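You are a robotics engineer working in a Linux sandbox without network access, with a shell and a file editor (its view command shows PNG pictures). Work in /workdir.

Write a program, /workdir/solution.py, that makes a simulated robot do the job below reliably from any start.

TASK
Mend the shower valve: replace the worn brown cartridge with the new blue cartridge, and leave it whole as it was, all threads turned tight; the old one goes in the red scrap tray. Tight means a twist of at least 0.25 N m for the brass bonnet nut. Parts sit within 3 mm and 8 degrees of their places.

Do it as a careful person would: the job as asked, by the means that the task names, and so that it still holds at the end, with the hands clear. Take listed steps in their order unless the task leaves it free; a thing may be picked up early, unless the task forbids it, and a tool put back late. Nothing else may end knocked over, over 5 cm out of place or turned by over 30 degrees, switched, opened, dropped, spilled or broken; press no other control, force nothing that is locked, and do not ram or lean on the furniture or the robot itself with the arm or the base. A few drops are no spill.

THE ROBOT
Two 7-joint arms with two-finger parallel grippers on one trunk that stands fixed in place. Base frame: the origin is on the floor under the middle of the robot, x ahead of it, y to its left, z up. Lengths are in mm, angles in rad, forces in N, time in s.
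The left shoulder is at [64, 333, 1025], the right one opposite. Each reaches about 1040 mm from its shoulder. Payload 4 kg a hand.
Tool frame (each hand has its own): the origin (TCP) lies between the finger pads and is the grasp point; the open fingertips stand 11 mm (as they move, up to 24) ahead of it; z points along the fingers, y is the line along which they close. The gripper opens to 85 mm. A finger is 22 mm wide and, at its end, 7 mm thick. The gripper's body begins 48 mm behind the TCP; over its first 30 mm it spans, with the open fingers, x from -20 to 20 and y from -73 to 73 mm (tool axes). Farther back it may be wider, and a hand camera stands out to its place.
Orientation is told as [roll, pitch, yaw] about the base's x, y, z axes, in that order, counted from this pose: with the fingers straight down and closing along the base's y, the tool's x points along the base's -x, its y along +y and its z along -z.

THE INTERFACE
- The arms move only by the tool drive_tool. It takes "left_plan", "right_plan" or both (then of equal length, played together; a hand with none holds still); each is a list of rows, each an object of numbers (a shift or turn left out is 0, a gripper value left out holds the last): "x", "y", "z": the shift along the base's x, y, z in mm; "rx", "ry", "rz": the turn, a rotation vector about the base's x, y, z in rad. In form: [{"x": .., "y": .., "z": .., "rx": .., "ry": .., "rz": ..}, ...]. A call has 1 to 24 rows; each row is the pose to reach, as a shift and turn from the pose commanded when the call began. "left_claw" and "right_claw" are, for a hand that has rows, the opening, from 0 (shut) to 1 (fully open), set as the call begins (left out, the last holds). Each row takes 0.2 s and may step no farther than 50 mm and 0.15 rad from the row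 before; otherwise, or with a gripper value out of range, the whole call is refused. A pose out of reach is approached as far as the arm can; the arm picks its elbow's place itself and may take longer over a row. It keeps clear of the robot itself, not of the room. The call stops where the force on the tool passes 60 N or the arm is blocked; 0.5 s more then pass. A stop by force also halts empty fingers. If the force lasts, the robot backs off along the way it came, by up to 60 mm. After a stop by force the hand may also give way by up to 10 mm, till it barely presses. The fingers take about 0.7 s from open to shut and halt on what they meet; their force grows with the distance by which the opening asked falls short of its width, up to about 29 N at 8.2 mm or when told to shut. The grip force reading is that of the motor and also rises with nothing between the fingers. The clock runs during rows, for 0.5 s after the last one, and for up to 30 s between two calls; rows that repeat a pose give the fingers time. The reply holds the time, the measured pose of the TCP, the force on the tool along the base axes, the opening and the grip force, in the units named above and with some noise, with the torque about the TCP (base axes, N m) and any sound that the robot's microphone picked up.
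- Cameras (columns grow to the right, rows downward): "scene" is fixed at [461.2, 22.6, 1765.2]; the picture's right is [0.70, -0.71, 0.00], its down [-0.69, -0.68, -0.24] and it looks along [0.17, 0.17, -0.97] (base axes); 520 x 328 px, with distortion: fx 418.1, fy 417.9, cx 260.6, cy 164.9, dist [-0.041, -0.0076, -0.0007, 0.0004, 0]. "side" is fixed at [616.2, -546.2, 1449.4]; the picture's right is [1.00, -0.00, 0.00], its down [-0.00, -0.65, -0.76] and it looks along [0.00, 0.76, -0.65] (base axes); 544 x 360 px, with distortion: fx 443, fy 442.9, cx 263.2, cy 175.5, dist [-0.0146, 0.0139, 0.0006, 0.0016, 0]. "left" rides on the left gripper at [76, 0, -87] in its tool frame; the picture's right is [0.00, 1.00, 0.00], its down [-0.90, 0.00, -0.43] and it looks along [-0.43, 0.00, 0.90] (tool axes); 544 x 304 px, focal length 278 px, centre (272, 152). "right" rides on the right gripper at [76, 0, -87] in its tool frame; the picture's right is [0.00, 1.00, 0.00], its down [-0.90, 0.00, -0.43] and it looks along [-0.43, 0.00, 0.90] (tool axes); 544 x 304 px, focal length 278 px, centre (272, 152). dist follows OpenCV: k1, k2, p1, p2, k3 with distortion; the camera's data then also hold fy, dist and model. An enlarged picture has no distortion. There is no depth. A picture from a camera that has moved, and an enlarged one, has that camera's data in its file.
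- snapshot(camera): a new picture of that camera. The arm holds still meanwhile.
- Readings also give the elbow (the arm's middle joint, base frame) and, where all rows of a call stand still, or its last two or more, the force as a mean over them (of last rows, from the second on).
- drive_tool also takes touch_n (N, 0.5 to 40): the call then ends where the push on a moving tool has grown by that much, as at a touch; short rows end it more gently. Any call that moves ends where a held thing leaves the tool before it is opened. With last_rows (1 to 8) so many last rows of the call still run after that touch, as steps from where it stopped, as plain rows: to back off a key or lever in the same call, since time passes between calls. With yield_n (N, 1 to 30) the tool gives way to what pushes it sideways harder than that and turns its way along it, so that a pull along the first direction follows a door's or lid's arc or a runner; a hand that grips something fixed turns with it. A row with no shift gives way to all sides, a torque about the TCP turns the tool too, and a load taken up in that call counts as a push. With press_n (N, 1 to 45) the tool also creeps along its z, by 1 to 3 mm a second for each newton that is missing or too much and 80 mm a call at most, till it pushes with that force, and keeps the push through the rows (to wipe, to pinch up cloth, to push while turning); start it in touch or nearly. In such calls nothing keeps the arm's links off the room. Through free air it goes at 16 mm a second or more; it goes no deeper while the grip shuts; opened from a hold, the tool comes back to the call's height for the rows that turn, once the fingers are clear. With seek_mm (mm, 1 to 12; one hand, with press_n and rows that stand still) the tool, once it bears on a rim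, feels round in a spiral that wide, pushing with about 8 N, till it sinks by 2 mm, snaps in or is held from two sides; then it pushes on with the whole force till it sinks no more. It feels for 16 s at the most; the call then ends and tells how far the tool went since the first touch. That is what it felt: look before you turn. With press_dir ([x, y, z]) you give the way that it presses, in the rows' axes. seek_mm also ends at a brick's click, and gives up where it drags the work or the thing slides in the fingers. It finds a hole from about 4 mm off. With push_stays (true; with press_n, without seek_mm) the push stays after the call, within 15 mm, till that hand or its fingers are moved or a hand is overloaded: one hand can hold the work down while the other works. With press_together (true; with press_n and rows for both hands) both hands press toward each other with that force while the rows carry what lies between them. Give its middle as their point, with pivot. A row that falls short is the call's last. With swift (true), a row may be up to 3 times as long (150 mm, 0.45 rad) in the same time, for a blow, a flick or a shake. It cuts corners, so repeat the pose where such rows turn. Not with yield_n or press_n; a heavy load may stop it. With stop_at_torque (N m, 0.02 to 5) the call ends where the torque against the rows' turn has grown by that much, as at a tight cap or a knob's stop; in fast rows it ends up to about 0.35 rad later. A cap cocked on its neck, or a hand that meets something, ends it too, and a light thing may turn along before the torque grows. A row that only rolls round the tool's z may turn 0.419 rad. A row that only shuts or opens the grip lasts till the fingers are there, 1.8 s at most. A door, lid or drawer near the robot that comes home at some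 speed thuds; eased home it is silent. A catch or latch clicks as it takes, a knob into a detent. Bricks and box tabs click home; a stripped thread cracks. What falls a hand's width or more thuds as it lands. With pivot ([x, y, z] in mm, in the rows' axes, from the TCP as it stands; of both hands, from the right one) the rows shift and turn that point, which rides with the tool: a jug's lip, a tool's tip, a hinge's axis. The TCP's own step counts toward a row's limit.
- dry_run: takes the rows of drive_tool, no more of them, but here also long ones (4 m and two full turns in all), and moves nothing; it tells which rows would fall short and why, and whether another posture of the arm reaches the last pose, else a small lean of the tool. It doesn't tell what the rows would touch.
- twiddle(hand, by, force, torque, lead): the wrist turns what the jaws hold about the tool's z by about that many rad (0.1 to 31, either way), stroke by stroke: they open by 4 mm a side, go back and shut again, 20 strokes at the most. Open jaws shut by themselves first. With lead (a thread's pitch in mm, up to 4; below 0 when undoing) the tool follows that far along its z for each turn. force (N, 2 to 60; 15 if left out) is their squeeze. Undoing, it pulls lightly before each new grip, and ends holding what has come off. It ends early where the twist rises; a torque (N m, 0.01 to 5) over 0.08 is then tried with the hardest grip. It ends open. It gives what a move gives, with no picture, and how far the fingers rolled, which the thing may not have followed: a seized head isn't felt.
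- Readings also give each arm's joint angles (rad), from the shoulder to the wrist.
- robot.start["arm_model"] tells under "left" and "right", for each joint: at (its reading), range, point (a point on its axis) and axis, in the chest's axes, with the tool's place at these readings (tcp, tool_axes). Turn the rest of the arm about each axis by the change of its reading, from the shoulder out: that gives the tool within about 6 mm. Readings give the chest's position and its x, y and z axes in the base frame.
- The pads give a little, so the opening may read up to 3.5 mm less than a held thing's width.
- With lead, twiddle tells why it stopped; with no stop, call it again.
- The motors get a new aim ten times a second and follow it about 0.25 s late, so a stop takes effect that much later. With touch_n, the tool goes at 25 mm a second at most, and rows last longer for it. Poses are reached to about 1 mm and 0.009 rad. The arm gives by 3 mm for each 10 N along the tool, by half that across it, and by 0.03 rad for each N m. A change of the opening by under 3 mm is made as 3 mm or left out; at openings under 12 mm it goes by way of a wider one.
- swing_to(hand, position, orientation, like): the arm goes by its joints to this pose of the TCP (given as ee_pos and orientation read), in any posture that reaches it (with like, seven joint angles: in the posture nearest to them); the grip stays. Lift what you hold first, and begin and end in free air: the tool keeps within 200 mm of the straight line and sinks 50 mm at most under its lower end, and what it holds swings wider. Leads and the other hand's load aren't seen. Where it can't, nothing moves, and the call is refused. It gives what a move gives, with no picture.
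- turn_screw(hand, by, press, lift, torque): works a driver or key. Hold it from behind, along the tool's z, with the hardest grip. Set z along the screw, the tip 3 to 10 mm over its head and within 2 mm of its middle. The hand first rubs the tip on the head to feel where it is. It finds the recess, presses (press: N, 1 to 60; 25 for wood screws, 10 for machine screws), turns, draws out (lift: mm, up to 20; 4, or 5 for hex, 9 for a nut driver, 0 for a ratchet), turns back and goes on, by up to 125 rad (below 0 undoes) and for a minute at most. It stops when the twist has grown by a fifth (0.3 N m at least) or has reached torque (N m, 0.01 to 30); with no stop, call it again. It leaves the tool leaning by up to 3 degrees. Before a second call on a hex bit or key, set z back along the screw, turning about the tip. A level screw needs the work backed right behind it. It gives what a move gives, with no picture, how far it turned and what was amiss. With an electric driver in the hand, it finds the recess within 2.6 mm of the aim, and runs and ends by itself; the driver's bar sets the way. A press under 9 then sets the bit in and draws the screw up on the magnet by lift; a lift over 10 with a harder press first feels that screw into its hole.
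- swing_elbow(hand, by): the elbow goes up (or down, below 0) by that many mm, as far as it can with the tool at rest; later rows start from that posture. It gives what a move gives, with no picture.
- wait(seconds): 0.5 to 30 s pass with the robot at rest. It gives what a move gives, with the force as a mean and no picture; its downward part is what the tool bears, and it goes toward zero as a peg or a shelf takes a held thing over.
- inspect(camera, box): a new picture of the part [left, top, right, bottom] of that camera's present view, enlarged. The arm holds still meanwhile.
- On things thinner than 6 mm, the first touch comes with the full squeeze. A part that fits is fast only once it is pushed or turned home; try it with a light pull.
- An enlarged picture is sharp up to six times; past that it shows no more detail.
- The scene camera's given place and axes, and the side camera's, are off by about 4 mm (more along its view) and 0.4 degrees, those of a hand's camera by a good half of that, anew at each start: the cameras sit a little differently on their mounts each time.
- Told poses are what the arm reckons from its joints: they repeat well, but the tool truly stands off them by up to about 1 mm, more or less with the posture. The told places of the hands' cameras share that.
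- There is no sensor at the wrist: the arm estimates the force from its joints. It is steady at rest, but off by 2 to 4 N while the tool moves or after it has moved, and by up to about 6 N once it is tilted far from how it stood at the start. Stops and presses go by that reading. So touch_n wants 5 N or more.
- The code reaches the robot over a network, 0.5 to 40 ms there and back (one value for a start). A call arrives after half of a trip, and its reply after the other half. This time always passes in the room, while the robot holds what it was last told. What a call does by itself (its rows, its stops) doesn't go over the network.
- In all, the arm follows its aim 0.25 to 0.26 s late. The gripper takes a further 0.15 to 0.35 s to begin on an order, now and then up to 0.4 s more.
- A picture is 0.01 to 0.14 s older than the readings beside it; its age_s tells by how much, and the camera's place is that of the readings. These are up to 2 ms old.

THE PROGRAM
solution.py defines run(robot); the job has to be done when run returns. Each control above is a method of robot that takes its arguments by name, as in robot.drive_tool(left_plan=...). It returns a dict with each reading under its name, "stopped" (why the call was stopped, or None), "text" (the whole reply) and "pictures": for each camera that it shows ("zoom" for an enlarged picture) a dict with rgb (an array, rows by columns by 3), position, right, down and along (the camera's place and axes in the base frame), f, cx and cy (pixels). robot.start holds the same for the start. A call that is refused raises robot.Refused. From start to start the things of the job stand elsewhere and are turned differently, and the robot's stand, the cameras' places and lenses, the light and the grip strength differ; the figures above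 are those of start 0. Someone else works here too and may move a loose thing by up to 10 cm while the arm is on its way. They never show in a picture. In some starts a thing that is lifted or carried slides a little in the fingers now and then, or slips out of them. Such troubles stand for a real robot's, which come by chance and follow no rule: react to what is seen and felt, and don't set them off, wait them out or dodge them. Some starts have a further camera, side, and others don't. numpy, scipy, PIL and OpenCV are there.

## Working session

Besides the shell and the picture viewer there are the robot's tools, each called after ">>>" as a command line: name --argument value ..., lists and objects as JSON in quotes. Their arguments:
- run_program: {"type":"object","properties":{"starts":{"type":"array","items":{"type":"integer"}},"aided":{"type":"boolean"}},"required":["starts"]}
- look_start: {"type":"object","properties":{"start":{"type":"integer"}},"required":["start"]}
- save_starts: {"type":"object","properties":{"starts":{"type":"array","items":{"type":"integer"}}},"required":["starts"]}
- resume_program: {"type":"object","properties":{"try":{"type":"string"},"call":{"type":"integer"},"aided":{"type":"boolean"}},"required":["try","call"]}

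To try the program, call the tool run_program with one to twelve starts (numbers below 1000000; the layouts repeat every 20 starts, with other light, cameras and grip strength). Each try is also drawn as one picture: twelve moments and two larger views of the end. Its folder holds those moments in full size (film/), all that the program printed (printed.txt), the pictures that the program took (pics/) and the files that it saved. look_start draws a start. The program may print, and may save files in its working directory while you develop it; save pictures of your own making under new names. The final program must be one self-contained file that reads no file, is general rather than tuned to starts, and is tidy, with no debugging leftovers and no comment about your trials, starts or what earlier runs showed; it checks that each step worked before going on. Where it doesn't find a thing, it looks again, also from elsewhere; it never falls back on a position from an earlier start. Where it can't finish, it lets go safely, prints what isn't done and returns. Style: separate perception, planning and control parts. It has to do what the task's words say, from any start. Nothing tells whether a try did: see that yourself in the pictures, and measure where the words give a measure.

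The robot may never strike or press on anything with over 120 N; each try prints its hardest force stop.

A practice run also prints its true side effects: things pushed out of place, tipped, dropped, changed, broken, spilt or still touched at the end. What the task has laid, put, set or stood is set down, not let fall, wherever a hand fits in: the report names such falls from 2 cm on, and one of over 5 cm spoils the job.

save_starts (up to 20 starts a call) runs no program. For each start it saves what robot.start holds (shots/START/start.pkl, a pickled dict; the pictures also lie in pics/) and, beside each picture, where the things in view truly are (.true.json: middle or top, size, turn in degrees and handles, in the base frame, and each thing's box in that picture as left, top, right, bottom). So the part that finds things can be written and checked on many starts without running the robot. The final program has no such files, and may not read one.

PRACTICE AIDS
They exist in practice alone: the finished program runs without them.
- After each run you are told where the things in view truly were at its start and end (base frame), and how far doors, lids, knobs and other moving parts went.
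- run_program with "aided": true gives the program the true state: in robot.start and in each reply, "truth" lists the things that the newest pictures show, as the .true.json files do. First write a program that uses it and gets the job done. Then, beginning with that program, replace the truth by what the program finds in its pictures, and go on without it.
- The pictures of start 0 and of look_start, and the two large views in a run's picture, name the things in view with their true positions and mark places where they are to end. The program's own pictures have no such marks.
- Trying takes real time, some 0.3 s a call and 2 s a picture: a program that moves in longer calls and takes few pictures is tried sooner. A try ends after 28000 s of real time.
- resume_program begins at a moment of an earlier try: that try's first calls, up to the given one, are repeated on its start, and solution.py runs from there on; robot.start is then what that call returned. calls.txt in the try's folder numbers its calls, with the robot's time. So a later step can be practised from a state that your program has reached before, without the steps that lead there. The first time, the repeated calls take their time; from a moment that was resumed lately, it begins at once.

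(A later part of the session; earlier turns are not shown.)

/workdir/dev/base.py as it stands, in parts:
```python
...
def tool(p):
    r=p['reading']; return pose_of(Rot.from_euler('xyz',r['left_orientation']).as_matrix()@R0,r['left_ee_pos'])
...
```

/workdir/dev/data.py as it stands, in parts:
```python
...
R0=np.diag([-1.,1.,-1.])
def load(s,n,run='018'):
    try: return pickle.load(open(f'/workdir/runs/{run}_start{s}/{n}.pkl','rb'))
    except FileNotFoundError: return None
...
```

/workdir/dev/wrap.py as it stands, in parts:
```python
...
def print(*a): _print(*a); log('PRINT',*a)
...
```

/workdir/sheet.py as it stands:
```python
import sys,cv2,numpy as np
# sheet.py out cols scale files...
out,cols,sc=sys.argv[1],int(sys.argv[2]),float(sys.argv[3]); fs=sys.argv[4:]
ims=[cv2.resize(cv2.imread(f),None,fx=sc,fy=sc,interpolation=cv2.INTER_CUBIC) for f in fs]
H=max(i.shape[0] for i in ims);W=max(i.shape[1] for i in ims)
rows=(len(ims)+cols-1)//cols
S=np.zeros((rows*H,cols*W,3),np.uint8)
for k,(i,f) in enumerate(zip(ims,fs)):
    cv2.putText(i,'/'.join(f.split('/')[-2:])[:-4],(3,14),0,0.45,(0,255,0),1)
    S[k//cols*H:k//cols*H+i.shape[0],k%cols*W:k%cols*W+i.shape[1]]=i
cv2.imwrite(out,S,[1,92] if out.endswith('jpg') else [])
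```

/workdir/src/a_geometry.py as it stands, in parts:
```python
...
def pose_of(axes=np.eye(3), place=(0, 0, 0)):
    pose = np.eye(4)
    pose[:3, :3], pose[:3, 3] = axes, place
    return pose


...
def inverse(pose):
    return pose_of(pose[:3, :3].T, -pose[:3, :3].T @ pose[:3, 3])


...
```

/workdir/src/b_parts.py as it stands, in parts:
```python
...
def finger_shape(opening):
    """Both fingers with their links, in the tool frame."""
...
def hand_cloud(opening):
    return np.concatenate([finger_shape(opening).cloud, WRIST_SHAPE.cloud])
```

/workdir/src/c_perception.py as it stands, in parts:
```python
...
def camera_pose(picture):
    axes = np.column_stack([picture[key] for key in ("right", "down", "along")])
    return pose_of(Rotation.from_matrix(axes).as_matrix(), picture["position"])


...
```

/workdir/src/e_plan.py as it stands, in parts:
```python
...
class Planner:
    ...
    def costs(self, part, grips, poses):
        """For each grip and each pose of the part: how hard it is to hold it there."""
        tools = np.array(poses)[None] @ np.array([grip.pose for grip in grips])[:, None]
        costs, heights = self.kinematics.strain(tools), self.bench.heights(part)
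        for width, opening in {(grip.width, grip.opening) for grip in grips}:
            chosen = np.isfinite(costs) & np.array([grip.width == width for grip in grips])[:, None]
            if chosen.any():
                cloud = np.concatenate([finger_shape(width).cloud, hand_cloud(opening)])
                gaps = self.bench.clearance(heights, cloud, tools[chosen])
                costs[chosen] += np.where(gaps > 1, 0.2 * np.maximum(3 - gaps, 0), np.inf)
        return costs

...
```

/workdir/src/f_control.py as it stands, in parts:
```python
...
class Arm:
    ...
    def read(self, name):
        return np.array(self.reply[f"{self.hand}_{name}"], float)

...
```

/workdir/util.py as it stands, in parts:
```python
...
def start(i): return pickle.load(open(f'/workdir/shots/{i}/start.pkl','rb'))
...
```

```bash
        """Undoes the nut by half turns, with a light pull after each, and ends holding it."""
        middle = self.around_nut()
        for stroke in range(24):
            if stroke == 12:
                self.arm.follow([middle])
                self.arm.call("twiddle", hand=self.arm.hand, by=-3, lead=-THREAD_PITCH, force=60)
            start = turn(-Z * np.pi / 2, middle[:3, 3]) @ middle
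            self.arm.follow([middle, start], opening=self.grip.opening)
            self.arm.set_opening(0)
            if not self.is_holding():
                raise Mishap("the fingers did not close on it as they should")
            height = self.arm.pose[2, 3]
            self.arm.roll(np.pi, rise=THREAD_PITCH / 2 + 1.5, stop_at_torque=1.5)
            self.arm.nudge(4 * Z, pace=2)
            if self.arm.pose[2, 3] - height > 4.5:
                loose = self.bench.seat_of(self.nut) @ shift(THREAD_LENGTH * Z)
                self.held, self.nut.pose = inverse(middle) @ loose, None
                return
            self.arm.nudge(-5.5 * Z)
            self.arm.set_opening(self.grip.opening)
        raise Unfinished("the bonnet nut does not come off")

    def tighten(self):
        """Screws the nut down till the twist has risen to the tightening torque."""
        for _ in range(8):
            self.around_nut()
            stopped = self.arm.call("twiddle", hand=self.arm.hand, by=8, lead=THREAD_PITCH, force=30,
                                    torque=TIGHTENING_TORQUE)
            if stopped and "rose to the torque" in stopped:
                self.arm.set_opening(self.grip.opening)
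                self.arm.nudge(40 * Z, pace=10)
                return
        raise Mishap("it does not turn tight")


def run(robot):
    arm, idle_arm = Arm(robot, "left"), Arm(robot, "right")
    kinematics = Kinematics(robot.start["arm_model"]["left"], np.array(robot.start["chest position"]))
    handle, plate, sleeve, nut, old, new = parts = make_parts()
    lookout = Lookout(arm, kinematics, parts)
    tasks = [(f"take off the {part.name}", Fitter.park, part) for part in (handle, plate, sleeve, nut)]
    tasks += [("put the old cartridge in the tray", Fitter.scrap, old)]
    tasks += [(f"fit the {part.name}", Fitter.mount, part) for part in (new, nut, sleeve, plate, handle)]
    try:
        idle_arm.follow([pose_of(idle_arm.pose[:3, :3], kinematics.shoulder * (1, -1, 1) + (240, -70, 125))])
        lookout.find_valve()
        fitter = Fitter(arm, lookout, nut)
        while tasks:
            _, action, part = tasks[0]
            action(fitter, part)
            tasks.pop(0)
        lookout.survey()
        print("The valve is mended.")
    except (Mishap, Unfinished, robot.Refused) as trouble:
        print(f"Stopped: {trouble}. Not done: {'; '.join(task[0] for task in tasks)}.")
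E
cat > dev/wrap.py <<'E'
# ---- development wrapper: logging only
import pickle, time, traceback, os
_LOG=open('log.txt','a'); _S=dict(n=0,pic=0,depth=0,truth={},clock=0)
def log(*a):
    _LOG.write(' '.join(map(str,a))+'\n'); _LOG.flush()
_print=print
def print(*a): _print(*a); log('PRINT',*a)
def r1(a,n=1): return '['+' '.join(f'{x:.{n}f}' for x in np.ravel(a))+']'
_NAMES={'handle':'lever','trim plate':'round','sleeve':'chrome','bonnet nut':'brass','old cartridge':'worn','new cartridge':'new blue'}
def _tr(part):
    for n,t in _S['truth'].items():
        if n.startswith(_NAMES[part.name]): return t
def _cmp(part,pose):
    t=_tr(part)
    if pose is None: return 'None'
    s=f'{r1(pose[:3,3])} yaw {np.degrees(yaw_of(pose)):.1f} tilt {np.degrees(tilt_of(pose)):.1f}'
    if t: s+=f" | err {r1(apply(pose,part.shape.middle)-t['centre'])} yaw {np.degrees(wrap(yaw_of(pose)-np.radians(t['yaw']-90))):.0f} T.tilt {t['tilt']}"
    return s
class Spy:
    def __init__(s,r): s.r=r; s.start=r.start; s.Refused=r.Refused
    def __getattr__(s,name):
        def f(**k):
            res=getattr(s.r,name)(**k); _S['n']+=1
            t=res.get('truth')
            if t: _S['truth'].update({x['name']:x for x in (t if isinstance(t,list) else t.get('things',[])) if 'centre' in x})
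            if 'left_ee_pos' in res:
                _S['clock']=res['clock']; o={a:b for a,b in k.items() if not a.endswith('plan') and a not in('hand','like','position','orientation')}
                pl=k.get('left_plan'); last=r1([pl[-1].get(c,0) for c in('x','y','z')])+f'x{len(pl)}' if pl else name
                log(f"      c{_S['n']} t{res['clock']:.0f}",last,' '.join(f'{a.replace("left_","")}={b:.2g}' if isinstance(b,float) else f'{a}={b}' for a,b in o.items()),'->',r1(res['left_ee_pos']),r1(res['left_orientation'],2),'F',r1(res['left_force'],0),'T',res['left_ft_torque'][2],'w',res['left_grip_width'],res['left_grip_force'],'q',r1(res['left_joint angles']),(res['stopped'] or '')[:150],
                    *[l[:200] for l in res['text'].split('\n') if any(w in l.lower() for w in('sound','heard','short of','fell short','rolled'))])
            return res
        return f
def _wrap(owner,name,after):
    g=getattr(owner,name) if owner else globals()[name]
    def f(*a,**k):
        t=time.process_time(); res=g(*a,**k); after(res,time.process_time()-t,*a,**k); return res
    setattr(owner,name,f) if owner else globals().__setitem__(name,f)
def _enter(owner,name):
    g=getattr(owner,name)
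    def f(self,*a,**k):
        log(f"> {name} c{_S['n']} t{_S['clock']:.0f}",*[x.name for x in a if isinstance(x,Part)]); return g(self,*a,**k)
    setattr(owner,name,f)
def _saw(v,dt,cam,pic,screens):
    _S['pic']+=1; v.tag=_S['pic']
    d={k:x for k,x in pic.items() if k!='rgb'}; d.update(jpg=cv2.imencode('.png',np.ascontiguousarray(pic['rgb'][:,:,::-1]))[1],error=cam.error,tool=cam.tool_of(v),opening=cam.arm.opening,truth=list(_S['truth'].values()),screens=[([n for n,x in globals().items() if x is s][0],p) for s,p in v.screens[:-1]])
    pickle.dump(d,open(f'v{v.tag:03d}.pkl','wb'))
_wrap(Camera,'view_of',_saw)
def _fit(name):
    def after(res,dt,views,part,*a):
        vs=views if isinstance(views,list) else [views]; pose=a[0]@res[1] if name=='fit_held' else res[1]
        pickle.dump((name,[v.tag for v in vs],part.name,a,part.pose,pose),open(f'f{vs[-1].tag:03d}{name[3:]}.pkl','wb'))
        log(f'  = {name} {part.name} v{[v.tag for v in vs]} s{res[0]:.2f}',_cmp(part,pose),*(['| held',r1(res[1][:3,3]),'d',r1((res[1]-a[1])[:3,3]),r1(np.degrees(turn_between(a[1],res[1])))] if name=='fit_held' else []),f'{dt:.1f}s')
    _wrap(None,name,after)
for _n in('fit_near','fit_slid','fit_held','fit_lying','fit_tumbled'): _fit(_n)
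_wrap(None,'locate_valve',lambda res,dt,*a:log('  = valve',round(res[0],2),r1(res[1])))
_wrap(None,'calibrate',lambda res,dt,vs,th:log('  = calib',r1(res[0][:3,3]),r1(np.degrees(turn_between(np.eye(4),res[0])),2),*[r1(p[:3,3])+f'{rate(vs,t[0],p):.2f}' for p,t in zip(res[1],th)],f'{np.degrees(yaw_of(res[1][0])):.1f}'))
_wrap(Bench,'find_tray',lambda res,dt,b,vs:log('    tray',res,b.tray is not None and r1(b.tray[:2,3],0),[v.tag for v in vs]))
_wrap(Bench,'leads',lambda res,dt,*a:log('  = leads',*[r1(x,0) for x in res]))
def _g(g): return 'None' if g is None else f'w{g.width} z{r1(g.pose[:3,2],2)} y{r1(g.pose[:3,1],2)} at{r1(g.pose[:3,3],0)} cost{g.cost:.1f}'
_wrap(Planner,'grip_for',lambda res,dt,*a:log('  = grip',_g(res),f'{dt:.1f}s'))
_wrap(Planner,'detour_for',lambda res,dt,*a:log('  = detour',_g(res and res[0]),f'{dt:.1f}s'))
_wrap(Planner,'placing',lambda res,dt,*a:log('  = placing',res is not None and (r1(res[:3,3],0),round(np.degrees(yaw_of(res))),round(np.degrees(tilt_of(res))))))
_wrap(Fitter,'line_up',lambda res,dt,f,part,target:log('  = lined',r1(f.foot()-target[:3,3],2),f'tilt {np.degrees(tilt_of(f.arm.pose@f.held)):.1f}'))
_wrap(Fitter,'slide_home',lambda res,dt,f,part,home:log('  = home',res,f'{f.foot()[2]-home:.1f}',r1(f.arm.read('force'),0)))
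for _n in('move','recover','put_aside','unscrew','tighten','insert','set_down','carry','lift'): _enter(Fitter,_n)
_enter(Lookout,'find')
_run=run
def run(robot):
    try: _run(Spy(robot))
    except Exception: log(traceback.format_exc()); _print('CRASH',traceback.format_exc()[-300:])
    log('END',_S['n'],_S['clock'])
E
cat > build.py <<'E'
import sys,glob
s=''
for f in sorted(glob.glob('/workdir/src/[a-z]_*.py')):
    t=''.join(l for l in open(f) if not l.rstrip().endswith('# dev'))
    s+=('\n\n' if s else '')+t.strip('\n')+'\n'
for x in sys.argv[1:]: s+='\n\n'+open(f'/workdir/dev/{x}.py').read()
open('/workdir/solution.py','w').write(s); print(len(s.split('\n')),'lines; long:',[i+1 for i,l in enumerate(s.split('# ---- development')[0].split('\n')) if len(l)>120])
E
cp solution.py tmp/nut_test.py; python3 build.py wrap
cat > dev/t_plan.py <<'E'
from base import *
from g_job import *
for s in (0,4,15):
    st=pickle.load(open(f'/workdir/shots/{s}/start.pkl','rb')); k=Kinematics(st['arm_model']['left'],np.array(st['chest position']))
    class R: start=st
    cam=Camera(Arm(R,'left'))
    p0=load(s,'whole0'); V=true_pose(p0,'sleeve')[:3,3]; parts=make_parts(); b=Bench(upright(V,np.pi),parts); P=Planner(k,b,cam.mount)
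    for n in('whole0','whole1','whole2','whole4'):
        p=load(s,n); print(np.array(k.posture(tool(p))[1:]),p['reading']['left_joint angles'][4:],round(k.swivel(np.array(p['reading']['left_joint angles'])),2))
    print('survey',k.strain(np.array(survey_poses(V))))
    for p in parts[:5]: p.pose=b.seat_of(p)
    parts[5].pose=true_pose(load(s,'survey0'),'new')
    vs=[view(s,n) for n in('survey0','survey1')]; b.find_tray(vs); b.map_table(vs)
    print('looks',[(np.degrees(angle_between(t[:3,2],-Z)).round(),k.twist(t).round(1),(t[:3,3]-V).round()) for t in P.looks(V+55*Z,5,survey_poses(V)[1])] if s==0 else '')
    for p,ch in [(p,P.spots) for p in parts[:4]]+[(parts[4],P.tray_spots)]+[(p,P.seats) for p in (parts[5],*parts[3::-1])]:
        t=time.time(); c=ch(p); g=P.grip_for(p,c,[])
        if g is None: print(p.name,'NO GRIP',np.isfinite(P.takings(p,[])[1]).sum()); continue
        T=P.placing(p,g,c); print(f'{p.name:14s}',len(grips_of(p)),'lean',np.degrees(angle_between(g.pose[:3,2],-Z)).round(),'tcp',g.pose[:3,3],'tw',k.twist(np.array([p.pose@g.pose,T@g.pose])),'to',(T[:3,3]-V).round(),np.degrees(yaw_of(T)).round(),round(time.time()-t,1)); p.pose=T
E
cd dev && python3 t_plan.py 2>&1 | sed 's/np.float64//g; s/array//g'
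```

```text
1591 lines; long: [536, 596, 680, 926, 934]
[-0.52  1.41  0.01] [-0.52, 1.419, 0.016] 0.53
[-0.52  1.39  1.58] [-0.271, 1.346, 1.45] 0.27
[-0.05  1.65  1.28] [0.023, 1.656, 1.257] 0.45
[-0.88  1.05  1.08] [-0.55, 0.908, 0.873] 0.22
survey [0.54 0.24]
looks [((0.0), (0.0), ([  1.,   1., 131.])), ((0.0), (-2.1), ([ -2.,   1., 131.])), ((43.0), (-1.6), ([-51.,  14., 110.])), ((0.0), (-1.0), ([ -0.,   2., 131.])), ((0.0), (2.1), ([  0.,  -2., 131.]))]
handle         576 lean 0.0 tcp [ 0.    0.   26.41] tw [0.04 0.04] to [-44. 188. -70.] -150.0 0.7
trim plate NO GRIP 0
sleeve NO GRIP 0
bonnet nut NO GRIP 0
old cartridge  384 lean 0.0 tcp [ 0.    0.   90.15] tw [0.04 0.2 ] to [ -61. -202.  -66.] 150.0 1.0
new cartridge  384 lean 0.0 tcp [ 0.    0.   90.15] tw [0.85 0.04] to [  0.   0. -16.] 180.0 0.5
bonnet nut NO GRIP 0
sleeve NO GRIP 0
trim plate NO GRIP 0
handle         576 lean 0.0 tcp [ 0.    0.   26.41] tw [0.04 0.04] to [ 0.  0. 46.] 180.0 0.0
[-0.54  1.16  0.1 ] [-0.663, 1.237, 0.232] 0.7
[-0.55  1.16  1.68] [-0.389, 1.093, 1.559] 0.37
[-0.06  1.37  1.2 ] [-0.093, 1.36, 1.253] 0.59
[-0.92  0.94  1.21] [-0.756, 0.824, 1.096] 0.37
survey [0.55 0.24]
looks 
handle         576 lean 0.0 tcp [ 0.    0.   26.41] tw [ 0.15 -0.17] to [ -40. -174.  -70.] -180.0 0.7
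trim plate NO GRIP 0
sleeve NO GRIP 0
bonnet nut NO GRIP 0
old cartridge  384 lean 0.0 tcp [ 0.    0.   90.15] tw [0.14 0.19] to [  83. -202.  -66.] 150.0 0.9
new cartridge  384 lean 0.0 tcp [ 0.    0.   90.15] tw [ 0.44 -1.43] to [  0.   0. -16.] 180.0 0.5
bonnet nut NO GRIP 0
sleeve NO GRIP 0
trim plate NO GRIP 0
handle         576 lean 0.0 tcp [ 0.    0.   26.41] tw [-0.17  0.15] to [ 0.  0. 46.] 180.0 0.0
[-0.52  1.43 -0.09] [-0.532, 1.435, -0.072] 0.54
[-0.53  1.44  1.48] [-0.272, 1.382, 1.361] 0.26
[-0.07  1.83  1.2 ] [0.0, 1.801, 1.196] 0.44
[-0.86  1.02  0.97] [-0.478, 0.866, 0.737] 0.18
survey [0.55 0.25]
looks 
handle         576 lean 0.0 tcp [ 0.    0.   26.41] tw [-0.07 -0.07] to [-44. 188. -70.] -150.0 0.6
trim plate NO GRIP 0
sleeve NO GRIP 0
bonnet nut NO GRIP 0
old cartridge  384 lean 15.0 tcp [ 5.22  0.   89.46] tw [0.   0.19] to [  74. -175.  -66.] 150.0 0.6
new cartridge  384 lean 0.0 tcp [ 0.    0.   90.15] tw [-1.06  1.5 ] to [  0.   0. -16.] 180.0 0.4
bonnet nut NO GRIP 0
sleeve NO GRIP 0
trim plate NO GRIP 0
handle         576 lean 0.0 tcp [ 0.    0.   26.41] tw [-0.07 -0.07] to [ 0.  0. 46.] 180.0 0.0
```

```bash
cd /workdir && python3 - <<'E'
s=open('src/e_plan.py').read()
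s=s.replace('''                cloud = np.concatenate([finger_shape(width).cloud, hand_cloud(opening)])
''','''                shut = finger_shape(width).cloud
                cloud = np.concatenate([shut[np.abs(shut[:, 1]) > width / 2 + 3], hand_cloud(opening)])
''')
open('src/e_plan.py','w').write(s)
E
cd dev && python3 t_plan.py 2>&1 | sed 's/np.float64//g; s/array//g' | grep -E "lean|GRIP"; cd .. && python3 build.py wrap
```

```text
handle         576 lean 0.0 tcp [ 0.    0.   26.41] tw [0.04 0.04] to [-44. 188. -70.] -150.0 0.7
trim plate     96 lean 0.0 tcp [ 0.    0.   28.03] tw [ 0.07 -0.13] to [ 69. 231. -70.] -150.0 0.5
sleeve         408 lean 0.0 tcp [ 0.    0.   33.88] tw [0.06 0.27] to [-87. 270. -70.] -150.0 0.5
bonnet nut     864 lean 0.0 tcp [ 0.    0.   26.05] tw [0.06 0.19] to [-135.  -36.  -70.] -180.0 0.6
old cartridge  384 lean 0.0 tcp [ 0.    0.   84.15] tw [0.04 0.2 ] to [ -61. -202.  -66.] 150.0 1.0
new cartridge  384 lean 15.0 tcp [ 3.66  0.   83.67] tw [1.19 0.15] to [  0.   0. -16.] 180.0 0.4
bonnet nut     864 lean 0.0 tcp [ 0.    0.   26.05] tw [0.19 0.06] to [0. 0. 8.] 180.0 0.1
sleeve         408 lean 0.0 tcp [ 0.    0.   33.88] tw [0.27 0.06] to [0. 0. 0.] 180.0 0.1
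trim plate     96 lean 0.0 tcp [ 0.    0.   28.03] tw [-0.13  0.07] to [0. 0. 4.] 180.0 0.1
handle         576 lean 0.0 tcp [ 0.    0.   26.41] tw [0.04 0.04] to [ 0.  0. 46.] 180.0 0.0
handle         576 lean 0.0 tcp [ 0.    0.   26.41] tw [ 0.15 -0.17] to [ -40. -174.  -70.] -180.0 0.6
trim plate     96 lean 0.0 tcp [ 0.    0.   28.03] tw [0.19 0.12] to [ 69. 198. -70.] -150.0 0.4
sleeve         408 lean 0.0 tcp [ 0.    0.   33.88] tw [ 0.19 -0.16] to [-69. 162. -70.] -120.0 0.5
bonnet nut     864 lean 0.0 tcp [ 0.    0.   26.05] tw [0.19 0.29] to [-135.  -48.  -70.] -180.0 0.6
old cartridge  384 lean 0.0 tcp [ 0.    0.   84.15] tw [0.15 0.19] to [  83. -202.  -66.] 150.0 0.9
new cartridge  384 lean 0.0 tcp [ 0.    0.   84.15] tw [ 0.44 -1.42] to [  0.   0. -16.] 180.0 0.4
bonnet nut     864 lean 0.0 tcp [ 0.    0.   26.05] tw [0.29 0.19] to [0. 0. 8.] 180.0 0.1
sleeve         408 lean 0.0 tcp [ 0.    0.   33.88] tw [-0.16  0.19] to [0. 0. 0.] 180.0 0.1
trim plate     96 lean 0.0 tcp [ 0.    0.   28.03] tw [0.12 0.19] to [0. 0. 4.] 180.0 0.1
handle         576 lean 0.0 tcp [ 0.    0.   26.41] tw [-0.17  0.15] to [ 0.  0. 46.] 180.0 0.0
handle         576 lean 0.0 tcp [ 0.    0.   26.41] tw [-0.07 -0.07] to [-44. 188. -70.] -150.0 0.7
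trim plate     96 lean 0.0 tcp [ 0.    0.   28.03] tw [-0.05  0.14] to [ -84. -189.  -70.] 150.0 0.4
sleeve         408 lean 0.0 tcp [ 0.    0.   33.88] tw [-0.05 -0.16] to [ 39. 231. -70.] -150.0 0.5
bonnet nut     864 lean 0.0 tcp [ 0.    0.   26.05] tw [-0.05  0.08] to [-135.  -21.  -70.] -180.0 0.6
old cartridge  384 lean 15.0 tcp [ 3.66  0.   83.67] tw [0.01 0.19] to [  74. -175.  -66.] 150.0 0.6
new cartridge  384 lean 15.0 tcp [ 0.   -3.66 83.67] tw [-1.19  1.76] to [  0.   0. -16.] 180.0 0.4
bonnet nut     864 lean 0.0 tcp [ 0.    0.   26.05] tw [ 0.08 -0.05] to [0. 0. 8.] 180.0 0.1
sleeve         408 lean 0.0 tcp [ 0.    0.   33.88] tw [-0.16 -0.05] to [0. 0. 0.] 180.0 0.1
trim plate     96 lean 0.0 tcp [ 0.    0.   28.03] tw [ 0.14 -0.05] to [0. 0. 4.] 180.0 0.1
handle         576 lean 0.0 tcp [ 0.    0.   26.41] tw [-0.07 -0.07] to [ 0.  0. 46.] 180.0 0.0
1592 lines; long: [536, 596, 680, 927, 935]
```

>>> run_program --starts '[17]' --aided true

```text
start 17: the program ran to its end; ended at 180 s after 96 calls; force stops 1, the hardest at 69 N; side effects: none; picture: runs/021_start17/film.png
truly, at the start (base frame, mm): new blue cartridge middle [647.0, 251.0, 783.0], turned -44.0 degrees; chrome sleeve middle [595.0, 110.0, 833.0], turned -90.0 degrees; round trim plate middle [595.0, 110.0, 824.0], turned -90.0 degrees; lever handle middle [565.0, 110.0, 872.0], turned -90.0 degrees; shower scrap top [530.0, -97.0, 744.0], turned -74.0 degrees
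truly, at the end (base frame, mm): new blue cartridge middle [647.0, 251.0, 783.0], turned -44.0 degrees; chrome sleeve middle [497.0, 379.0, 763.0], turned -35.0 degrees; round trim plate middle [699.0, 357.0, 750.0], turned -60.0 degrees; lever handle middle [524.0, 287.0, 755.0], turned -59.0 degrees; brass bonnet nut middle [595.0, 110.0, 832.0], turned -90.0 degrees; worn brown cartridge middle [593.0, 110.0, 837.0], turned -90.0 degrees; shower scrap top [530.0, -97.0, 744.0], turned -74.0 degrees; valve leaflet middle [873.0, 143.0, 873.0], turned -103.0 degrees; yellow plug middle [461.0, -483.0, 746.0], turned -180.0 degrees; yellow patch cord middle [485.0, -361.0, 743.0]
With the sleeve: the hand was stopped on its way: stopped in row 2 (left hand): the force on the tool passed its limit at 69 N (the readings are from after the stop); the commanded pose is now the measured one.
Stopped: the hand was stopped on its way: stopped in row 18 (left hand): the arm was blocked (upper arm on something outside); the commanded pose is now the measured one. Not done: take off the sleeve; take off the bonnet nut; put the old cartridge in the tray; fit the new cartridge; fit the bonnet nut; fit the sleeve; fit the trim plate; fit the handle.
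```

```bash
cd /workdir && cut -c1-235 runs/021_start17/log.txt
```

```text
      c1 t3 drive_tool  -> [403.9 219.7 1116.7] [0.00 0.00 -0.00] F [-1 -0 1] T 0.01 w 85.2 0.1 q [0.0 0.1 -0.3 1.5 0.0 1.5 2.8] 
      c2 t4 [36.0 -4.1 -6.9]x2  -> [440.4 215.5 1109.5] [0.00 0.00 -0.00] F [-1 1 -1] T -0.07 w 85.2 0.0 q [0.0 0.2 -0.3 1.4 0.1 1.5 2.8] 
      c3 t8 [0.0 0.0 0.0]x20  -> [439.8 215.5 1110.4] [-0.00 -0.00 2.53] F [2 -1 -1] T 0.04 w 85.2 0.2 q [0.3 0.2 -0.0 1.4 0.0 1.5 0.3] 
      c4 t9 [0.0 0.0 0.0]x3  -> [440.1 215.5 1109.4] [0.00 -0.00 2.77] F [-0 -2 -1] T 0.09 w 85.2 0.2 q [0.3 0.2 -0.0 1.4 0.0 1.5 0.1] 
      c5 t13 swing_to  -> [440.4 215.2 1109.1] [-0.00 -0.00 2.77] F [0 -0 -2] T -0.13 w 85.2 0.1 q [1.2 0.3 1.3 1.5 -0.3 1.6 0.4] 
      c6 t16 [39.6 -119.7 10.7]x12 claw=1 -> [479.9 95.5 1120.1] [0.00 0.45 -3.14] F [-2 -0 -2] T -0.03 w 85.2 0.0 q [1.8 0.4 1.6 1.6 -0.3 1.1 -0.2] 
      c8 t19 [20.1 170.0 19.7]x10 claw=1 -> [499.5 265.2 1139.9] [0.00 0.21 3.14] F [-0 -3 -3] T 0.01 w 85.2 0.2 q [1.1 0.3 1.4 1.4 -0.3 1.4 0.2] 
  = valve 0.56 [598.2 110.5 808.8]
      c11 t23 [38.7 -224.7 -21.1]x11 claw=1 -> [538.1 40.1 1118.4] [-0.00 0.45 -3.14] F [-1 -1 -1] T 0.11 w 85.2 0.0 q [1.5 0.6 1.3 1.4 -0.5 1.2 -0.2] 
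      c13 t25 [20.1 170.4 20.4]x9 claw=1 -> [558.4 211.7 1139.0] [0.00 0.20 -3.14] F [2 -1 -1] T 0.06 w 85.2 0.1 q [0.9 0.5 1.2 1.2 -0.5 1.5 0.1] 
    tray True [535 -100] [4, 5]
      c15 t28 [40.4 -100.3 -199.2]x8 claw=1 -> [599.4 111.3 939.2] [-0.00 -0.00 3.14] F [-1 -1 -1] T 0.05 w 85.2 0.0 q [0.8 0.9 1.0 1.2 -0.7 1.5 0.1] 
      c17 t32 [-2.3 -0.7 0.6]x18 claw=1 -> [596.4 110.1 940.5] [-0.00 0.00 -1.05] F [-0 -2 -0] T -0.05 w 85.2 0.0 q [0.9 1.0 1.4 1.2 -1.0 1.6 -1.9] 
      c19 t36 [-46.6 19.4 -21.2]x18 claw=1 -> [550.3 130.0 919.6] [-0.35 -0.68 0.13] F [-0 -0 -0] T 0.16 w 85.2 0.1 q [1.3 0.9 1.5 2.2 -1.9 1.0 -1.9] 
      c21 t40 [47.4 -18.5 20.2]x19 claw=1 -> [597.3 111.9 939.0] [0.00 -0.01 -2.10] F [1 -0 -2] T -0.11 w 85.2 0.1 q [0.9 1.0 1.3 1.2 -1.0 1.6 -0.8] 
      c23 t45 [1.1 -1.9 0.6]x20 claw=1 -> [598.8 109.0 940.4] [0.00 0.00 1.68] F [0 -2 -1] T -0.07 w 85.2 0.1 q [0.8 0.8 0.8 1.1 -0.6 1.4 1.5] 
      c24 t47 [0.3 -0.5 0.2]x6 claw=1 -> [599.0 108.5 940.3] [0.00 0.00 1.05] F [-0 -1 -1] T 0.08 w 85.2 0.0 q [0.7 0.8 0.7 1.1 -0.5 1.4 2.0] 
  = calib [-1.1 1.6 -1.5] [-0.21 0.13 -0.07] [594.5 110.0 857.7]0.66 [594.3 110.0 814.1]0.69 [594.3 110.0 809.6]0.70 -179.7
> move c25 t47 handle
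      c26 t54 [-56.3 -59.5 156.1]x20 claw=1 -> [542.2 48.8 1096.4] [-0.11 0.38 2.85] F [-1 0 -0] T 0.02 w 85.2 0.0 q [1.4 0.6 1.4 1.4 -0.6 1.3 0.2] 
      c27 t55 [-8.4 -8.9 23.4]x4 claw=1 -> [534.0 40.8 1119.8] [0.01 0.45 -3.14] F [0 -0 -1] T 0.05 w 85.2 0.0 q [1.5 0.6 1.5 1.4 -0.6 1.3 -0.1] 
      c29 t58 [20.3 169.2 20.0]x9 claw=1 -> [554.6 210.2 1139.7] [0.00 0.20 -3.14] F [0 -0 -2] T -0.03 w 85.2 0.1 q [1.0 0.5 1.4 1.2 -0.6 1.6 0.2] 
    tray True [532 -100] [11, 12]
  = grip w32 z[0.00 0.00 -1.00] y[0.00 1.00 0.00] at[0 0 26] cost0.0 0.5s
      c31 t60 [39.7 -100.2 -219.4]x8 claw=0.64 -> [594.5 109.6 920.1] [-0.00 -0.00 -3.14] F [0 0 -1] T 0.07 w 54.2 0.0 q [0.9 0.9 1.1 1.2 -0.8 1.5 0.1] 
  = fit_slid handle v[13] s0.78 [592.8 109.8 855.8] yaw -179.6 tilt 0.0 | err [-1.2 -0.4 -1.1] yaw 0 T.tilt 2 0.4s
      c33 t63 [-1.7 0.2 -37.9]x7 touch_n=10 -> [592.5 109.8 881.8] [-0.00 -0.00 -3.13] F [1 -0 1] T -0.08 w 54.2 0.1 q [0.9 1.0 1.1 1.3 -0.9 1.4 0.2] 
      c34 t65 [0.0 0.0 0.0]x1 claw=0 -> [592.7 109.3 882.6] [-0.00 0.00 -3.13] F [1 -2 -2] T -0.07 w 31.9 29.6 q [0.9 1.0 1.1 1.3 -0.9 1.4 0.2] 
> lift c34 t65 handle
      c35 t68 [0.0 0.0 37.7]x9  -> [592.7 109.8 920.0] [-0.00 0.00 -3.13] F [1 -2 -5] T -0.06 w 31.9 29.6 q [0.9 0.9 1.1 1.2 -0.8 1.5 0.1] 
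  = fit_held handle v[14] s0.77 [593.8 110.3 895.2] yaw 180.0 tilt 0.4 | err [-0.3 0.2 1.1] yaw -0 T.tilt 2 | held [3.1 0.8 24.8] d [3.1 0.8 -1.6] [-0.1 0.2 0.6] 0.6s
  = placing ('[551 302 740]', -150, 0)
> carry c36 t68 handle
      c37 t72 [-44.4 191.3 -141.3]x14  -> [548.5 301.1 779.1] [0.00 -0.01 -2.61] F [0 -2 -5] T -0.05 w 31.9 29.7 q [0.7 1.0 1.1 1.7 -1.1 1.1 0.3] 
  = fit_held handle v[15] s0.79 [550.0 303.2 755.1] yaw -150.7 tilt 0.9 | err [-0.5 0.8 0.7] yaw -1 T.tilt 1 | held [4.1 0.6 24.4] d [1.0 -0.1 -0.4] [0.3 0.9 0.5] 0.6s
> set_down c38 t72 handle
      c39 t73 [-0.7 -0.3 -4.8]x2 touch_n=8 -> [547.3 300.6 774.0] [0.01 -0.02 -2.60] F [1 -0 -3] T 0.01 w 31.9 29.6 q [0.7 1.1 1.1 1.7 -1.1 1.1 0.3] 
      c40 t74 [0.0 0.0 -6.0]x3 touch_n=6 -> [547.0 300.6 767.9] [0.01 -0.02 -2.60] F [-1 -2 -1] T -0.02 w 31.9 29.7 q [0.7 1.1 1.1 1.7 -1.1 1.1 0.3] 
      c41 t76 [0.0 0.0 -12.0]x7 touch_n=6 -> [547.4 300.7 764.7] [0.01 -0.02 -2.60] F [-1 -0 -0] T -0.07 w 31.9 29.7 q [0.7 1.1 1.1 1.7 -1.1 1.1 0.3] stopped in row 5 (left hand): the force on the tool changed by as much as was asked; 
      c42 t77 [0.0 0.0 0.0]x1 claw=0.64 -> [547.4 300.7 764.7] [0.01 -0.02 -2.60] F [-0 -1 -0] T -0.06 w 53.9 0.0 q [0.7 1.1 1.1 1.7 -1.1 1.1 0.3] 
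      c43 t79 [0.4 0.5 38.1]x5  -> [547.9 301.1 803.5] [0.01 -0.01 -2.60] F [1 -1 0] T 0.0 w 53.9 0.1 q [0.7 1.0 1.1 1.7 -1.0 1.2 0.2] 
      c44 t80 [-21.9 -12.7 27.8]x3 claw=1 -> [525.9 288.6 830.8] [0.00 -0.00 -2.62] F [0 2 -1] T -0.07 w 85.2 0.0 q [0.8 0.9 1.2 1.8 -1.0 1.2 0.2] 
      c46 t83 [-19.7 0.8 -2.2]x14 claw=1 -> [506.0 289.5 828.3] [0.20 -0.15 -1.06] F [2 -2 -1] T 0.0 w 85.2 0.0 q [0.9 1.0 1.4 2.1 -1.4 1.1 -1.0] 
  = fit_near handle v[16, 17] s0.78 [548.4 302.5 739.9] yaw -148.9 tilt 0.2 | err [-0.5 0.5 -0.1] yaw 0 T.tilt 0 0.8s
> move c47 t83 trim plate
      c48 t88 [28.3 -249.5 291.5]x18 claw=1 -> [534.1 40.1 1120.1] [0.00 0.45 3.14] F [-1 -1 -2] T 0.18 w 85.2 0.2 q [1.5 0.7 1.6 1.4 -0.6 1.3 -0.1] 
      c50 t91 [20.2 169.9 19.7]x9 claw=1 -> [554.7 210.1 1139.9] [0.00 0.20 3.14] F [-2 -1 -3] T 0.1 w 85.2 0.1 q [1.0 0.6 1.4 1.2 -0.6 1.6 0.2] 
      c52 t92 swing_to  -> [554.3 210.1 1140.3] [0.00 0.19 3.14] F [-1 1 -2] T 0.01 w 85.2 0.1 q [0.9 0.4 1.0 1.2 -0.4 1.5 0.1] 
    tray True [532 -100] [18, 19]
  = grip w56 z[0.00 0.00 -1.00] y[0.00 1.00 0.00] at[0 0 28] cost0.0 0.3s
      c53 t96 [40.0 -100.1 -276.2]x11 claw=0.92 -> [594.5 109.9 862.8] [0.00 0.00 -3.14] F [-1 -2 -1] T -0.09 w 78.1 0.1 q [0.8 0.9 0.8 1.3 -0.6 1.2 0.0] 
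  = fit_slid trim plate v[20] s0.82 [594.2 109.9 813.8] yaw -179.7 tilt 0.0 | err [-0.8 -0.1 -0.3] yaw 0 T.tilt 0 0.2s
      c55 t98 [-0.3 -0.0 -20.9]x5 touch_n=10 -> [594.8 110.1 842.2] [0.00 0.00 -3.13] F [-0 -1 1] T -0.01 w 78.1 0.0 q [0.8 0.9 0.8 1.3 -0.7 1.2 0.0] 
      c56 t100 [0.0 0.0 0.0]x1 claw=0 -> [594.6 110.1 842.7] [0.00 0.00 -3.13] F [0 -0 -0] T -0.02 w 55.5 29.1 q [0.8 0.9 0.8 1.3 -0.7 1.2 0.0] 
> lift c56 t100 trim plate
      c57 t104 [0.0 0.0 79.2]x17  -> [594.1 110.1 922.1] [0.00 0.00 -3.13] F [1 -0 -4] T -0.02 w 55.5 29.5 q [0.8 0.8 0.8 1.2 -0.6 1.3 -0.0] 
  = fit_held trim plate v[21] s0.80 [593.9 110.6 893.6] yaw -179.4 tilt 0.1 | err [-1.1 0.6 0.4] yaw 1 T.tilt 0 | held [1.5 0.6 28.8] d [1.5 0.6 0.8] [-0.1 -0.1 -0.0] 0.8s
  = placing ('[700 356 740]', -150, 0)
> carry c58 t104 trim plate
      c59 t109 [104.5 246.1 -139.5]x19  -> [698.7 356.2 782.0] [-0.00 0.00 -2.62] F [1 -2 -1] T -0.16 w 55.5 29.8 q [0.3 1.1 0.8 1.0 -0.8 1.2 -0.1] 
  = fit_held trim plate v[22] s0.86 [698.2 357.0 753.4] yaw -150.0 tilt 0.2 | err [-0.8 -0.0 0.2] yaw 1 T.tilt 0 | held [1.5 0.7 28.8] d [0.1 0.0 0.0] [0.1 -0.0 0.0] 0.8s
> set_down c60 t109 trim plate
      c61 t111 [-0.2 0.1 -3.4]x2 touch_n=8 -> [699.0 356.1 778.8] [-0.00 0.00 -2.62] F [-0 -1 1] T -0.18 w 55.5 29.7 q [0.3 1.1 0.8 1.0 -0.8 1.2 -0.1] 
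      c62 t112 [0.0 0.0 -6.0]x3 touch_n=6 -> [698.5 356.2 772.8] [-0.00 0.00 -2.62] F [0 -2 -1] T -0.07 w 55.5 29.7 q [0.3 1.1 0.8 1.1 -0.8 1.2 -0.1] 
      c63 t113 [0.0 0.0 -12.0]x7 touch_n=6 -> [699.4 356.4 768.8] [0.00 0.00 -2.62] F [1 -1 0] T -0.01 w 55.5 29.6 q [0.3 1.2 0.8 1.1 -0.8 1.2 -0.1] stopped in row 6 (left hand): the force on the tool changed by as much as was asked; t
      c64 t115 [0.0 0.0 0.0]x1 claw=0.92 -> [698.4 356.2 768.8] [0.00 0.00 -2.62] F [2 -1 -0] T 0.01 w 78.1 0.0 q [0.3 1.2 0.8 1.1 -0.8 1.2 -0.1] 
      c65 t116 [-0.1 -0.0 22.2]x4  -> [698.9 356.2 791.2] [0.00 0.00 -2.62] F [-1 -3 -2] T -0.18 w 78.1 0.1 q [0.3 1.1 0.8 1.0 -0.8 1.2 -0.1] 
      c66 t117 [2.3 1.5 34.6]x3 claw=1 -> [701.0 358.0 826.0] [-0.00 -0.00 -2.62] F [-1 -2 -1] T -0.13 w 85.2 0.0 q [0.3 1.1 0.8 1.0 -0.7 1.3 -0.1] 
      c68 t121 [1.0 -2.0 -0.2]x18 claw=1 -> [701.4 355.6 824.7] [-0.00 -0.00 1.57] F [-1 -1 1] T -0.11 w 85.2 0.0 q [0.1 1.0 0.4 1.0 -0.4 1.2 1.8] 
  = fit_near trim plate v[23, 24] s0.91 [698.0 357.1 740.2] yaw -150.0 tilt 0.1 | err [-1.0 0.1 0.1] yaw -0 T.tilt 0 0.5s
> move c69 t121 sleeve
      c70 t126 [-139.3 -263.0 245.9]x20 claw=1 -> [562.2 93.1 1071.4] [-0.12 0.36 2.86] F [-2 -1 -1] T 0.12 w 85.2 0.0 q [1.2 0.5 1.0 1.4 -0.3 1.1 0.1] 
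      c71 t128 [-27.9 -52.6 49.2]x5 claw=1 -> [534.3 39.7 1120.7] [0.00 0.45 3.14] F [-1 -1 -1] T 0.08 w 85.2 0.2 q [1.4 0.5 1.2 1.4 -0.3 1.2 -0.3] 
      c73 t130 [20.0 170.3 19.1]x9 claw=1 -> [554.9 210.0 1139.4] [0.00 0.20 -3.14] F [0 -1 -1] T 0.09 w 85.2 0.0 q [0.9 0.4 1.1 1.2 -0.4 1.5 0.1] 
    tray True [532 -100] [25, 26]
  = grip w49 z[0.00 0.00 -1.00] y[0.00 1.00 0.00] at[0 0 34] cost0.0 0.3s
      c75 t133 [39.4 -100.0 -251.7]x10 claw=0.84 -> [594.4 110.0 887.6] [0.00 -0.00 -3.13] F [1 0 1] T -0.11 w 71.3 0.2 q [0.8 0.9 0.9 1.3 -0.7 1.3 0.1] 
  = fit_slid sleeve v[27] s0.75 [594.1 110.5 809.8] yaw -179.7 tilt 0.0 | err [-0.9 -0.5 -0.2] yaw 0 T.tilt 0 0.2s
      c77 t136 [-0.3 0.5 -43.9]x8 touch_n=10 -> [593.7 111.3 843.8] [-0.01 -0.01 3.14] F [1 -1 -0] T 0.06 w 71.3 0.1 q [0.8 0.9 0.8 1.3 -0.7 1.2 0.1] 
      c78 t138 [0.0 0.0 0.0]x1 claw=0 -> [593.8 110.8 844.3] [-0.01 -0.00 3.14] F [0 0 -0] T 0.08 w 48.0 29.4 q [0.8 0.9 0.8 1.3 -0.7 1.2 0.1] 
> lift c78 t138 sleeve
      c79 t142 [0.0 0.0 83.5]x18  -> [593.7 110.7 927.6] [-0.01 -0.00 3.14] F [-1 0 -1] T 0.08 w 48.0 29.2 q [0.8 0.8 0.9 1.2 -0.6 1.4 0.0] 
  = fit_held sleeve v[28] s0.75 [594.1 111.5 893.7] yaw 180.0 tilt 1.0 | err [-0.9 0.1 -0.3] yaw -0 T.tilt 1 | held [2.6 0.5 34.2] d [2.6 0.5 0.3] [0.7 0.3 -0.0] 0.6s
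  = placing ('[499 380 740]', -120, 0)
> carry c80 t142 sleeve
      c81 t148 [-83.9 233.2 59.0]x20  -> [509.7 344.1 987.1] [0.01 -0.00 -2.23] F [1 -0 -1] T 0.04 w 48.0 29.2 q [0.7 0.6 1.2 1.6 -0.6 1.4 -0.3] 
      c82 t151 [-12.6 35.0 312.0]x20  -> [506.3 353.9 1245.6] [0.02 -0.00 -2.19] F [1 -2 -0] T 0.01 w 48.0 29.8 q [0.2 0.4 0.6 0.7 -0.3 2.0 -0.7] 
      c83 t155 [0.0 0.0 -486.3]x20  -> [506.9 353.9 767.0] [0.01 0.00 -2.19] F [-2 -0 18] T 0.0 w 48.0 30.1 q [0.2 0.7 0.4 1.9 -0.5 0.6 -0.5] 
      c84 t156 [0.0 0.0 -24.3]x2  -> [508.2 354.0 765.2] [0.00 0.00 -2.19] F [-1 -1 5] T 0.03 w 48.0 29.9 q [0.2 0.7 0.4 1.9 -0.5 0.6 -0.5] stopped in row 2 (left hand): the force on the tool passed its limit at 69 N (the readings are 
PRINT With the sleeve: the hand was stopped on its way: stopped in row 2 (left hand): the force on the tool passed its limit at 69 N (the readings are from after the stop); the commanded pose is now the measured one.
> recover c84 t156 sleeve
> put_aside c84 t156 sleeve
      c85 t158 [0.0 0.0 23.1]x6  -> [507.9 354.7 787.7] [0.00 0.00 -2.19] F [0 -1 -3] T -0.03 w 48.0 29.6 q [0.2 0.7 0.4 1.9 -0.4 0.7 -0.5] 
  = placing ('[499 381 740]', -125, 1)
> carry c85 t158 sleeve
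      c86 t160 [-10.8 24.3 0.7]x4  -> [497.2 379.2 787.7] [0.00 0.00 -2.19] F [1 -1 -1] T -0.03 w 48.0 29.5 q [0.2 0.7 0.4 1.9 -0.4 0.7 -0.5] 
  = fit_held sleeve v[29] s0.40 [497.0 380.4 759.1] yaw -125.3 tilt 8.9 | err [-1.9 -2.6 -3.2] yaw -0 T.tilt 0 | held [2.3 0.6 28.9] d [-0.3 0.1 -5.3] [-0.2 8.5 0.0] 0.6s
      c88 t162 [0.0 0.0 -98.9]x20 touch_n=6 -> [498.0 378.9 765.5] [0.00 0.00 -2.19] F [-1 -2 1] T -0.02 w 48.0 29.3 q [0.1 0.7 0.4 1.9 -0.5 0.6 -0.4] stopped in row 7 (left hand): the force on the tool changed by as much as was asked;
      c89 t163 [0.0 0.0 0.0]x1 claw=0.84 -> [497.2 378.5 765.4] [0.00 0.00 -2.19] F [0 -2 0] T -0.03 w 71.3 0.1 q [0.1 0.7 0.4 1.9 -0.5 0.6 -0.4] 
      c90 t165 [-0.1 -0.0 44.0]x6  -> [497.5 378.8 809.6] [0.00 0.00 -2.19] F [-1 -1 -3] T 0.05 w 71.3 0.0 q [0.2 0.6 0.4 1.9 -0.4 0.7 -0.5] 
      c91 t166 [0.0 0.0 0.0]x1 claw=1 -> [497.5 378.8 809.6] [0.00 0.00 -2.19] F [-1 -1 -4] T 0.05 w 85.2 0.1 q [0.2 0.6 0.4 1.9 -0.4 0.7 -0.5] 
      c92 t169 [-0.1 -0.0 45.0]x10 touch_n=20 -> [497.3 378.8 854.8] [0.00 0.00 -2.19] F [-1 -0 -1] T 0.09 w 85.2 0.1 q [0.2 0.6 0.5 1.8 -0.3 0.8 -0.5] 
      c93 t173 [0.2 -0.4 331.8]x20 claw=1 -> [496.6 379.1 1253.3] [0.01 0.00 -2.19] F [0 0 -0] T -0.07 w 85.2 0.0 q [-0.1 0.4 0.1 0.7 -0.0 2.1 -0.8] 
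      c94 t176 [0.0 0.0 -351.3]x10 claw=1 -> [496.3 378.8 901.6] [0.01 0.00 -2.19] F [1 -1 0] T 0.06 w 85.2 0.0 q [-0.1 0.5 0.1 1.8 -0.1 0.9 -0.8] 
      c96 t180 [2.8 -1.4 -66.3]x18 claw=1 -> [503.4 369.6 849.7] [-0.03 0.00 2.22] F [-1 -0 0] T -0.05 w 85.2 0.0 q [-0.3 0.6 -0.3 1.8 0.3 0.8 0.7] stopped in row 18 (left hand): the arm was blocked (upper arm on something outside); th
PRINT Stopped: the hand was stopped on its way: stopped in row 18 (left hand): the arm was blocked (upper arm on something outside); the commanded pose is now the measured one. Not done: take off the sleeve; take off the bonnet nut; pu
END 96 180.3
```

```bash
cd /workdir && ls runs/021_start17/film | tr '\n' ' ' && python3 sheet.py tmp/s.jpg 2 1 $(ls runs/021_start17/film/* | tail -2) && python3 -c "
import cv2;print(cv2.imread('tmp/s.jpg').shape)"
```

```text
00_0s.png 01_13s.png 02_32s.png 03_47s.png 04_60s.png 05_73s.png 06_96s.png 07_111s.png 08_126s.png 09_142s.png 10_169s.png 11_180s.png (400, 1280, 3)
```

View /workdir/tmp/s.jpg

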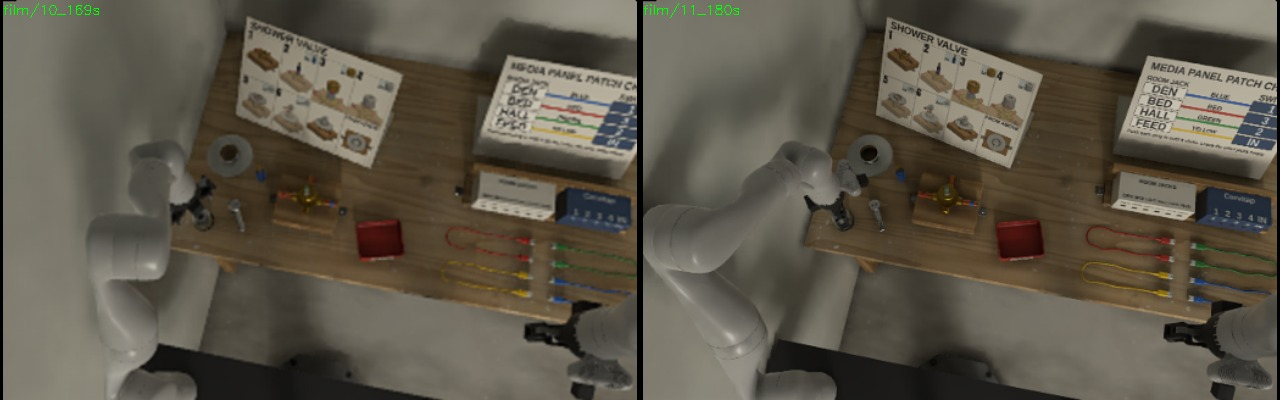

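```bash
cd /workdir/dev && python3 -c "
from base import *
for n in (13,14,21,28):
    d=pickle.load(open(f'../runs/021_start17/v{n:03d}.pkl','rb')); print(d['tool'][:3,3],np.degrees(d['tool'][:3,2]),d['position'],d['age_s'])
for s in (0,4,17):
    st=pickle.load(open(f'/workdir/shots/{s}/start.pkl','rb')); p=st['pictures']['left']
    T=pose_of(Rot.from_euler('xyz',st['left_orientation']).as_matrix()@R0,st['left_ee_pos']); M=inverse(T)@camera_pose(p); print(s,M[:3,3],M[:3,2]*100,st['left_orientation'])
    if s!=0:
      for n in('whole0','whole1','whole3','survey0'):
        p=load(s,n); M=inverse(tool(p))@camera_pose(p); print('   ',M[:3,3],M[:3,2]*100)
"

```

```text
[592.52 110.42 920.34] [ -0.25   0.19 -57.29] [ 669.7  109.5 1006.5] 0.098
[590.59 110.88 920.03] [  0.13   0.3  -57.29] [ 667.2  110.6 1006.7] 0.091
[592.35 111.24 922.37] [  0.1   -0.04 -57.3 ] [ 669.   111.5 1009. ] 0.115
[591.71 111.89 927.86] [ -0.26   0.33 -57.29] [ 668.9  110.7 1014. ] 0.102
0 [ 75.73   0.88 -86.55] [-42.86   0.08  90.35] [-0.002, -0.002, -0.002]
4 [ 76.3    1.02 -86.5 ] [-42.93   0.06  90.32] [0.002, 0.0, -0.002]
    [ 75.67  -0.69 -86.75] [-43.13  -0.18  90.22]
    [ 74.7    0.23 -86.8 ] [-43.13  -0.07  90.22]
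    [ 76.73  -0.05 -86.35] [-42.86  -0.15  90.35]
    [ 75.55  -1.08 -86.61] [-43.14  -0.19  90.22]
17 [ 76.8    0.62 -86.5 ] [-43.01   0.16  90.28] [0.0, 0.0, -0.001]
    [ 74.93  -0.24 -86.75] [-42.99   0.09  90.29]
    [ 75.1    0.66 -86.51] [-43.15   0.17  90.21]
    [ 75.88  -0.99 -86.45] [-43.07   0.07  90.25]
    [ 74.88  -0.35 -86.86] [-43.15  -0.06  90.21]
```

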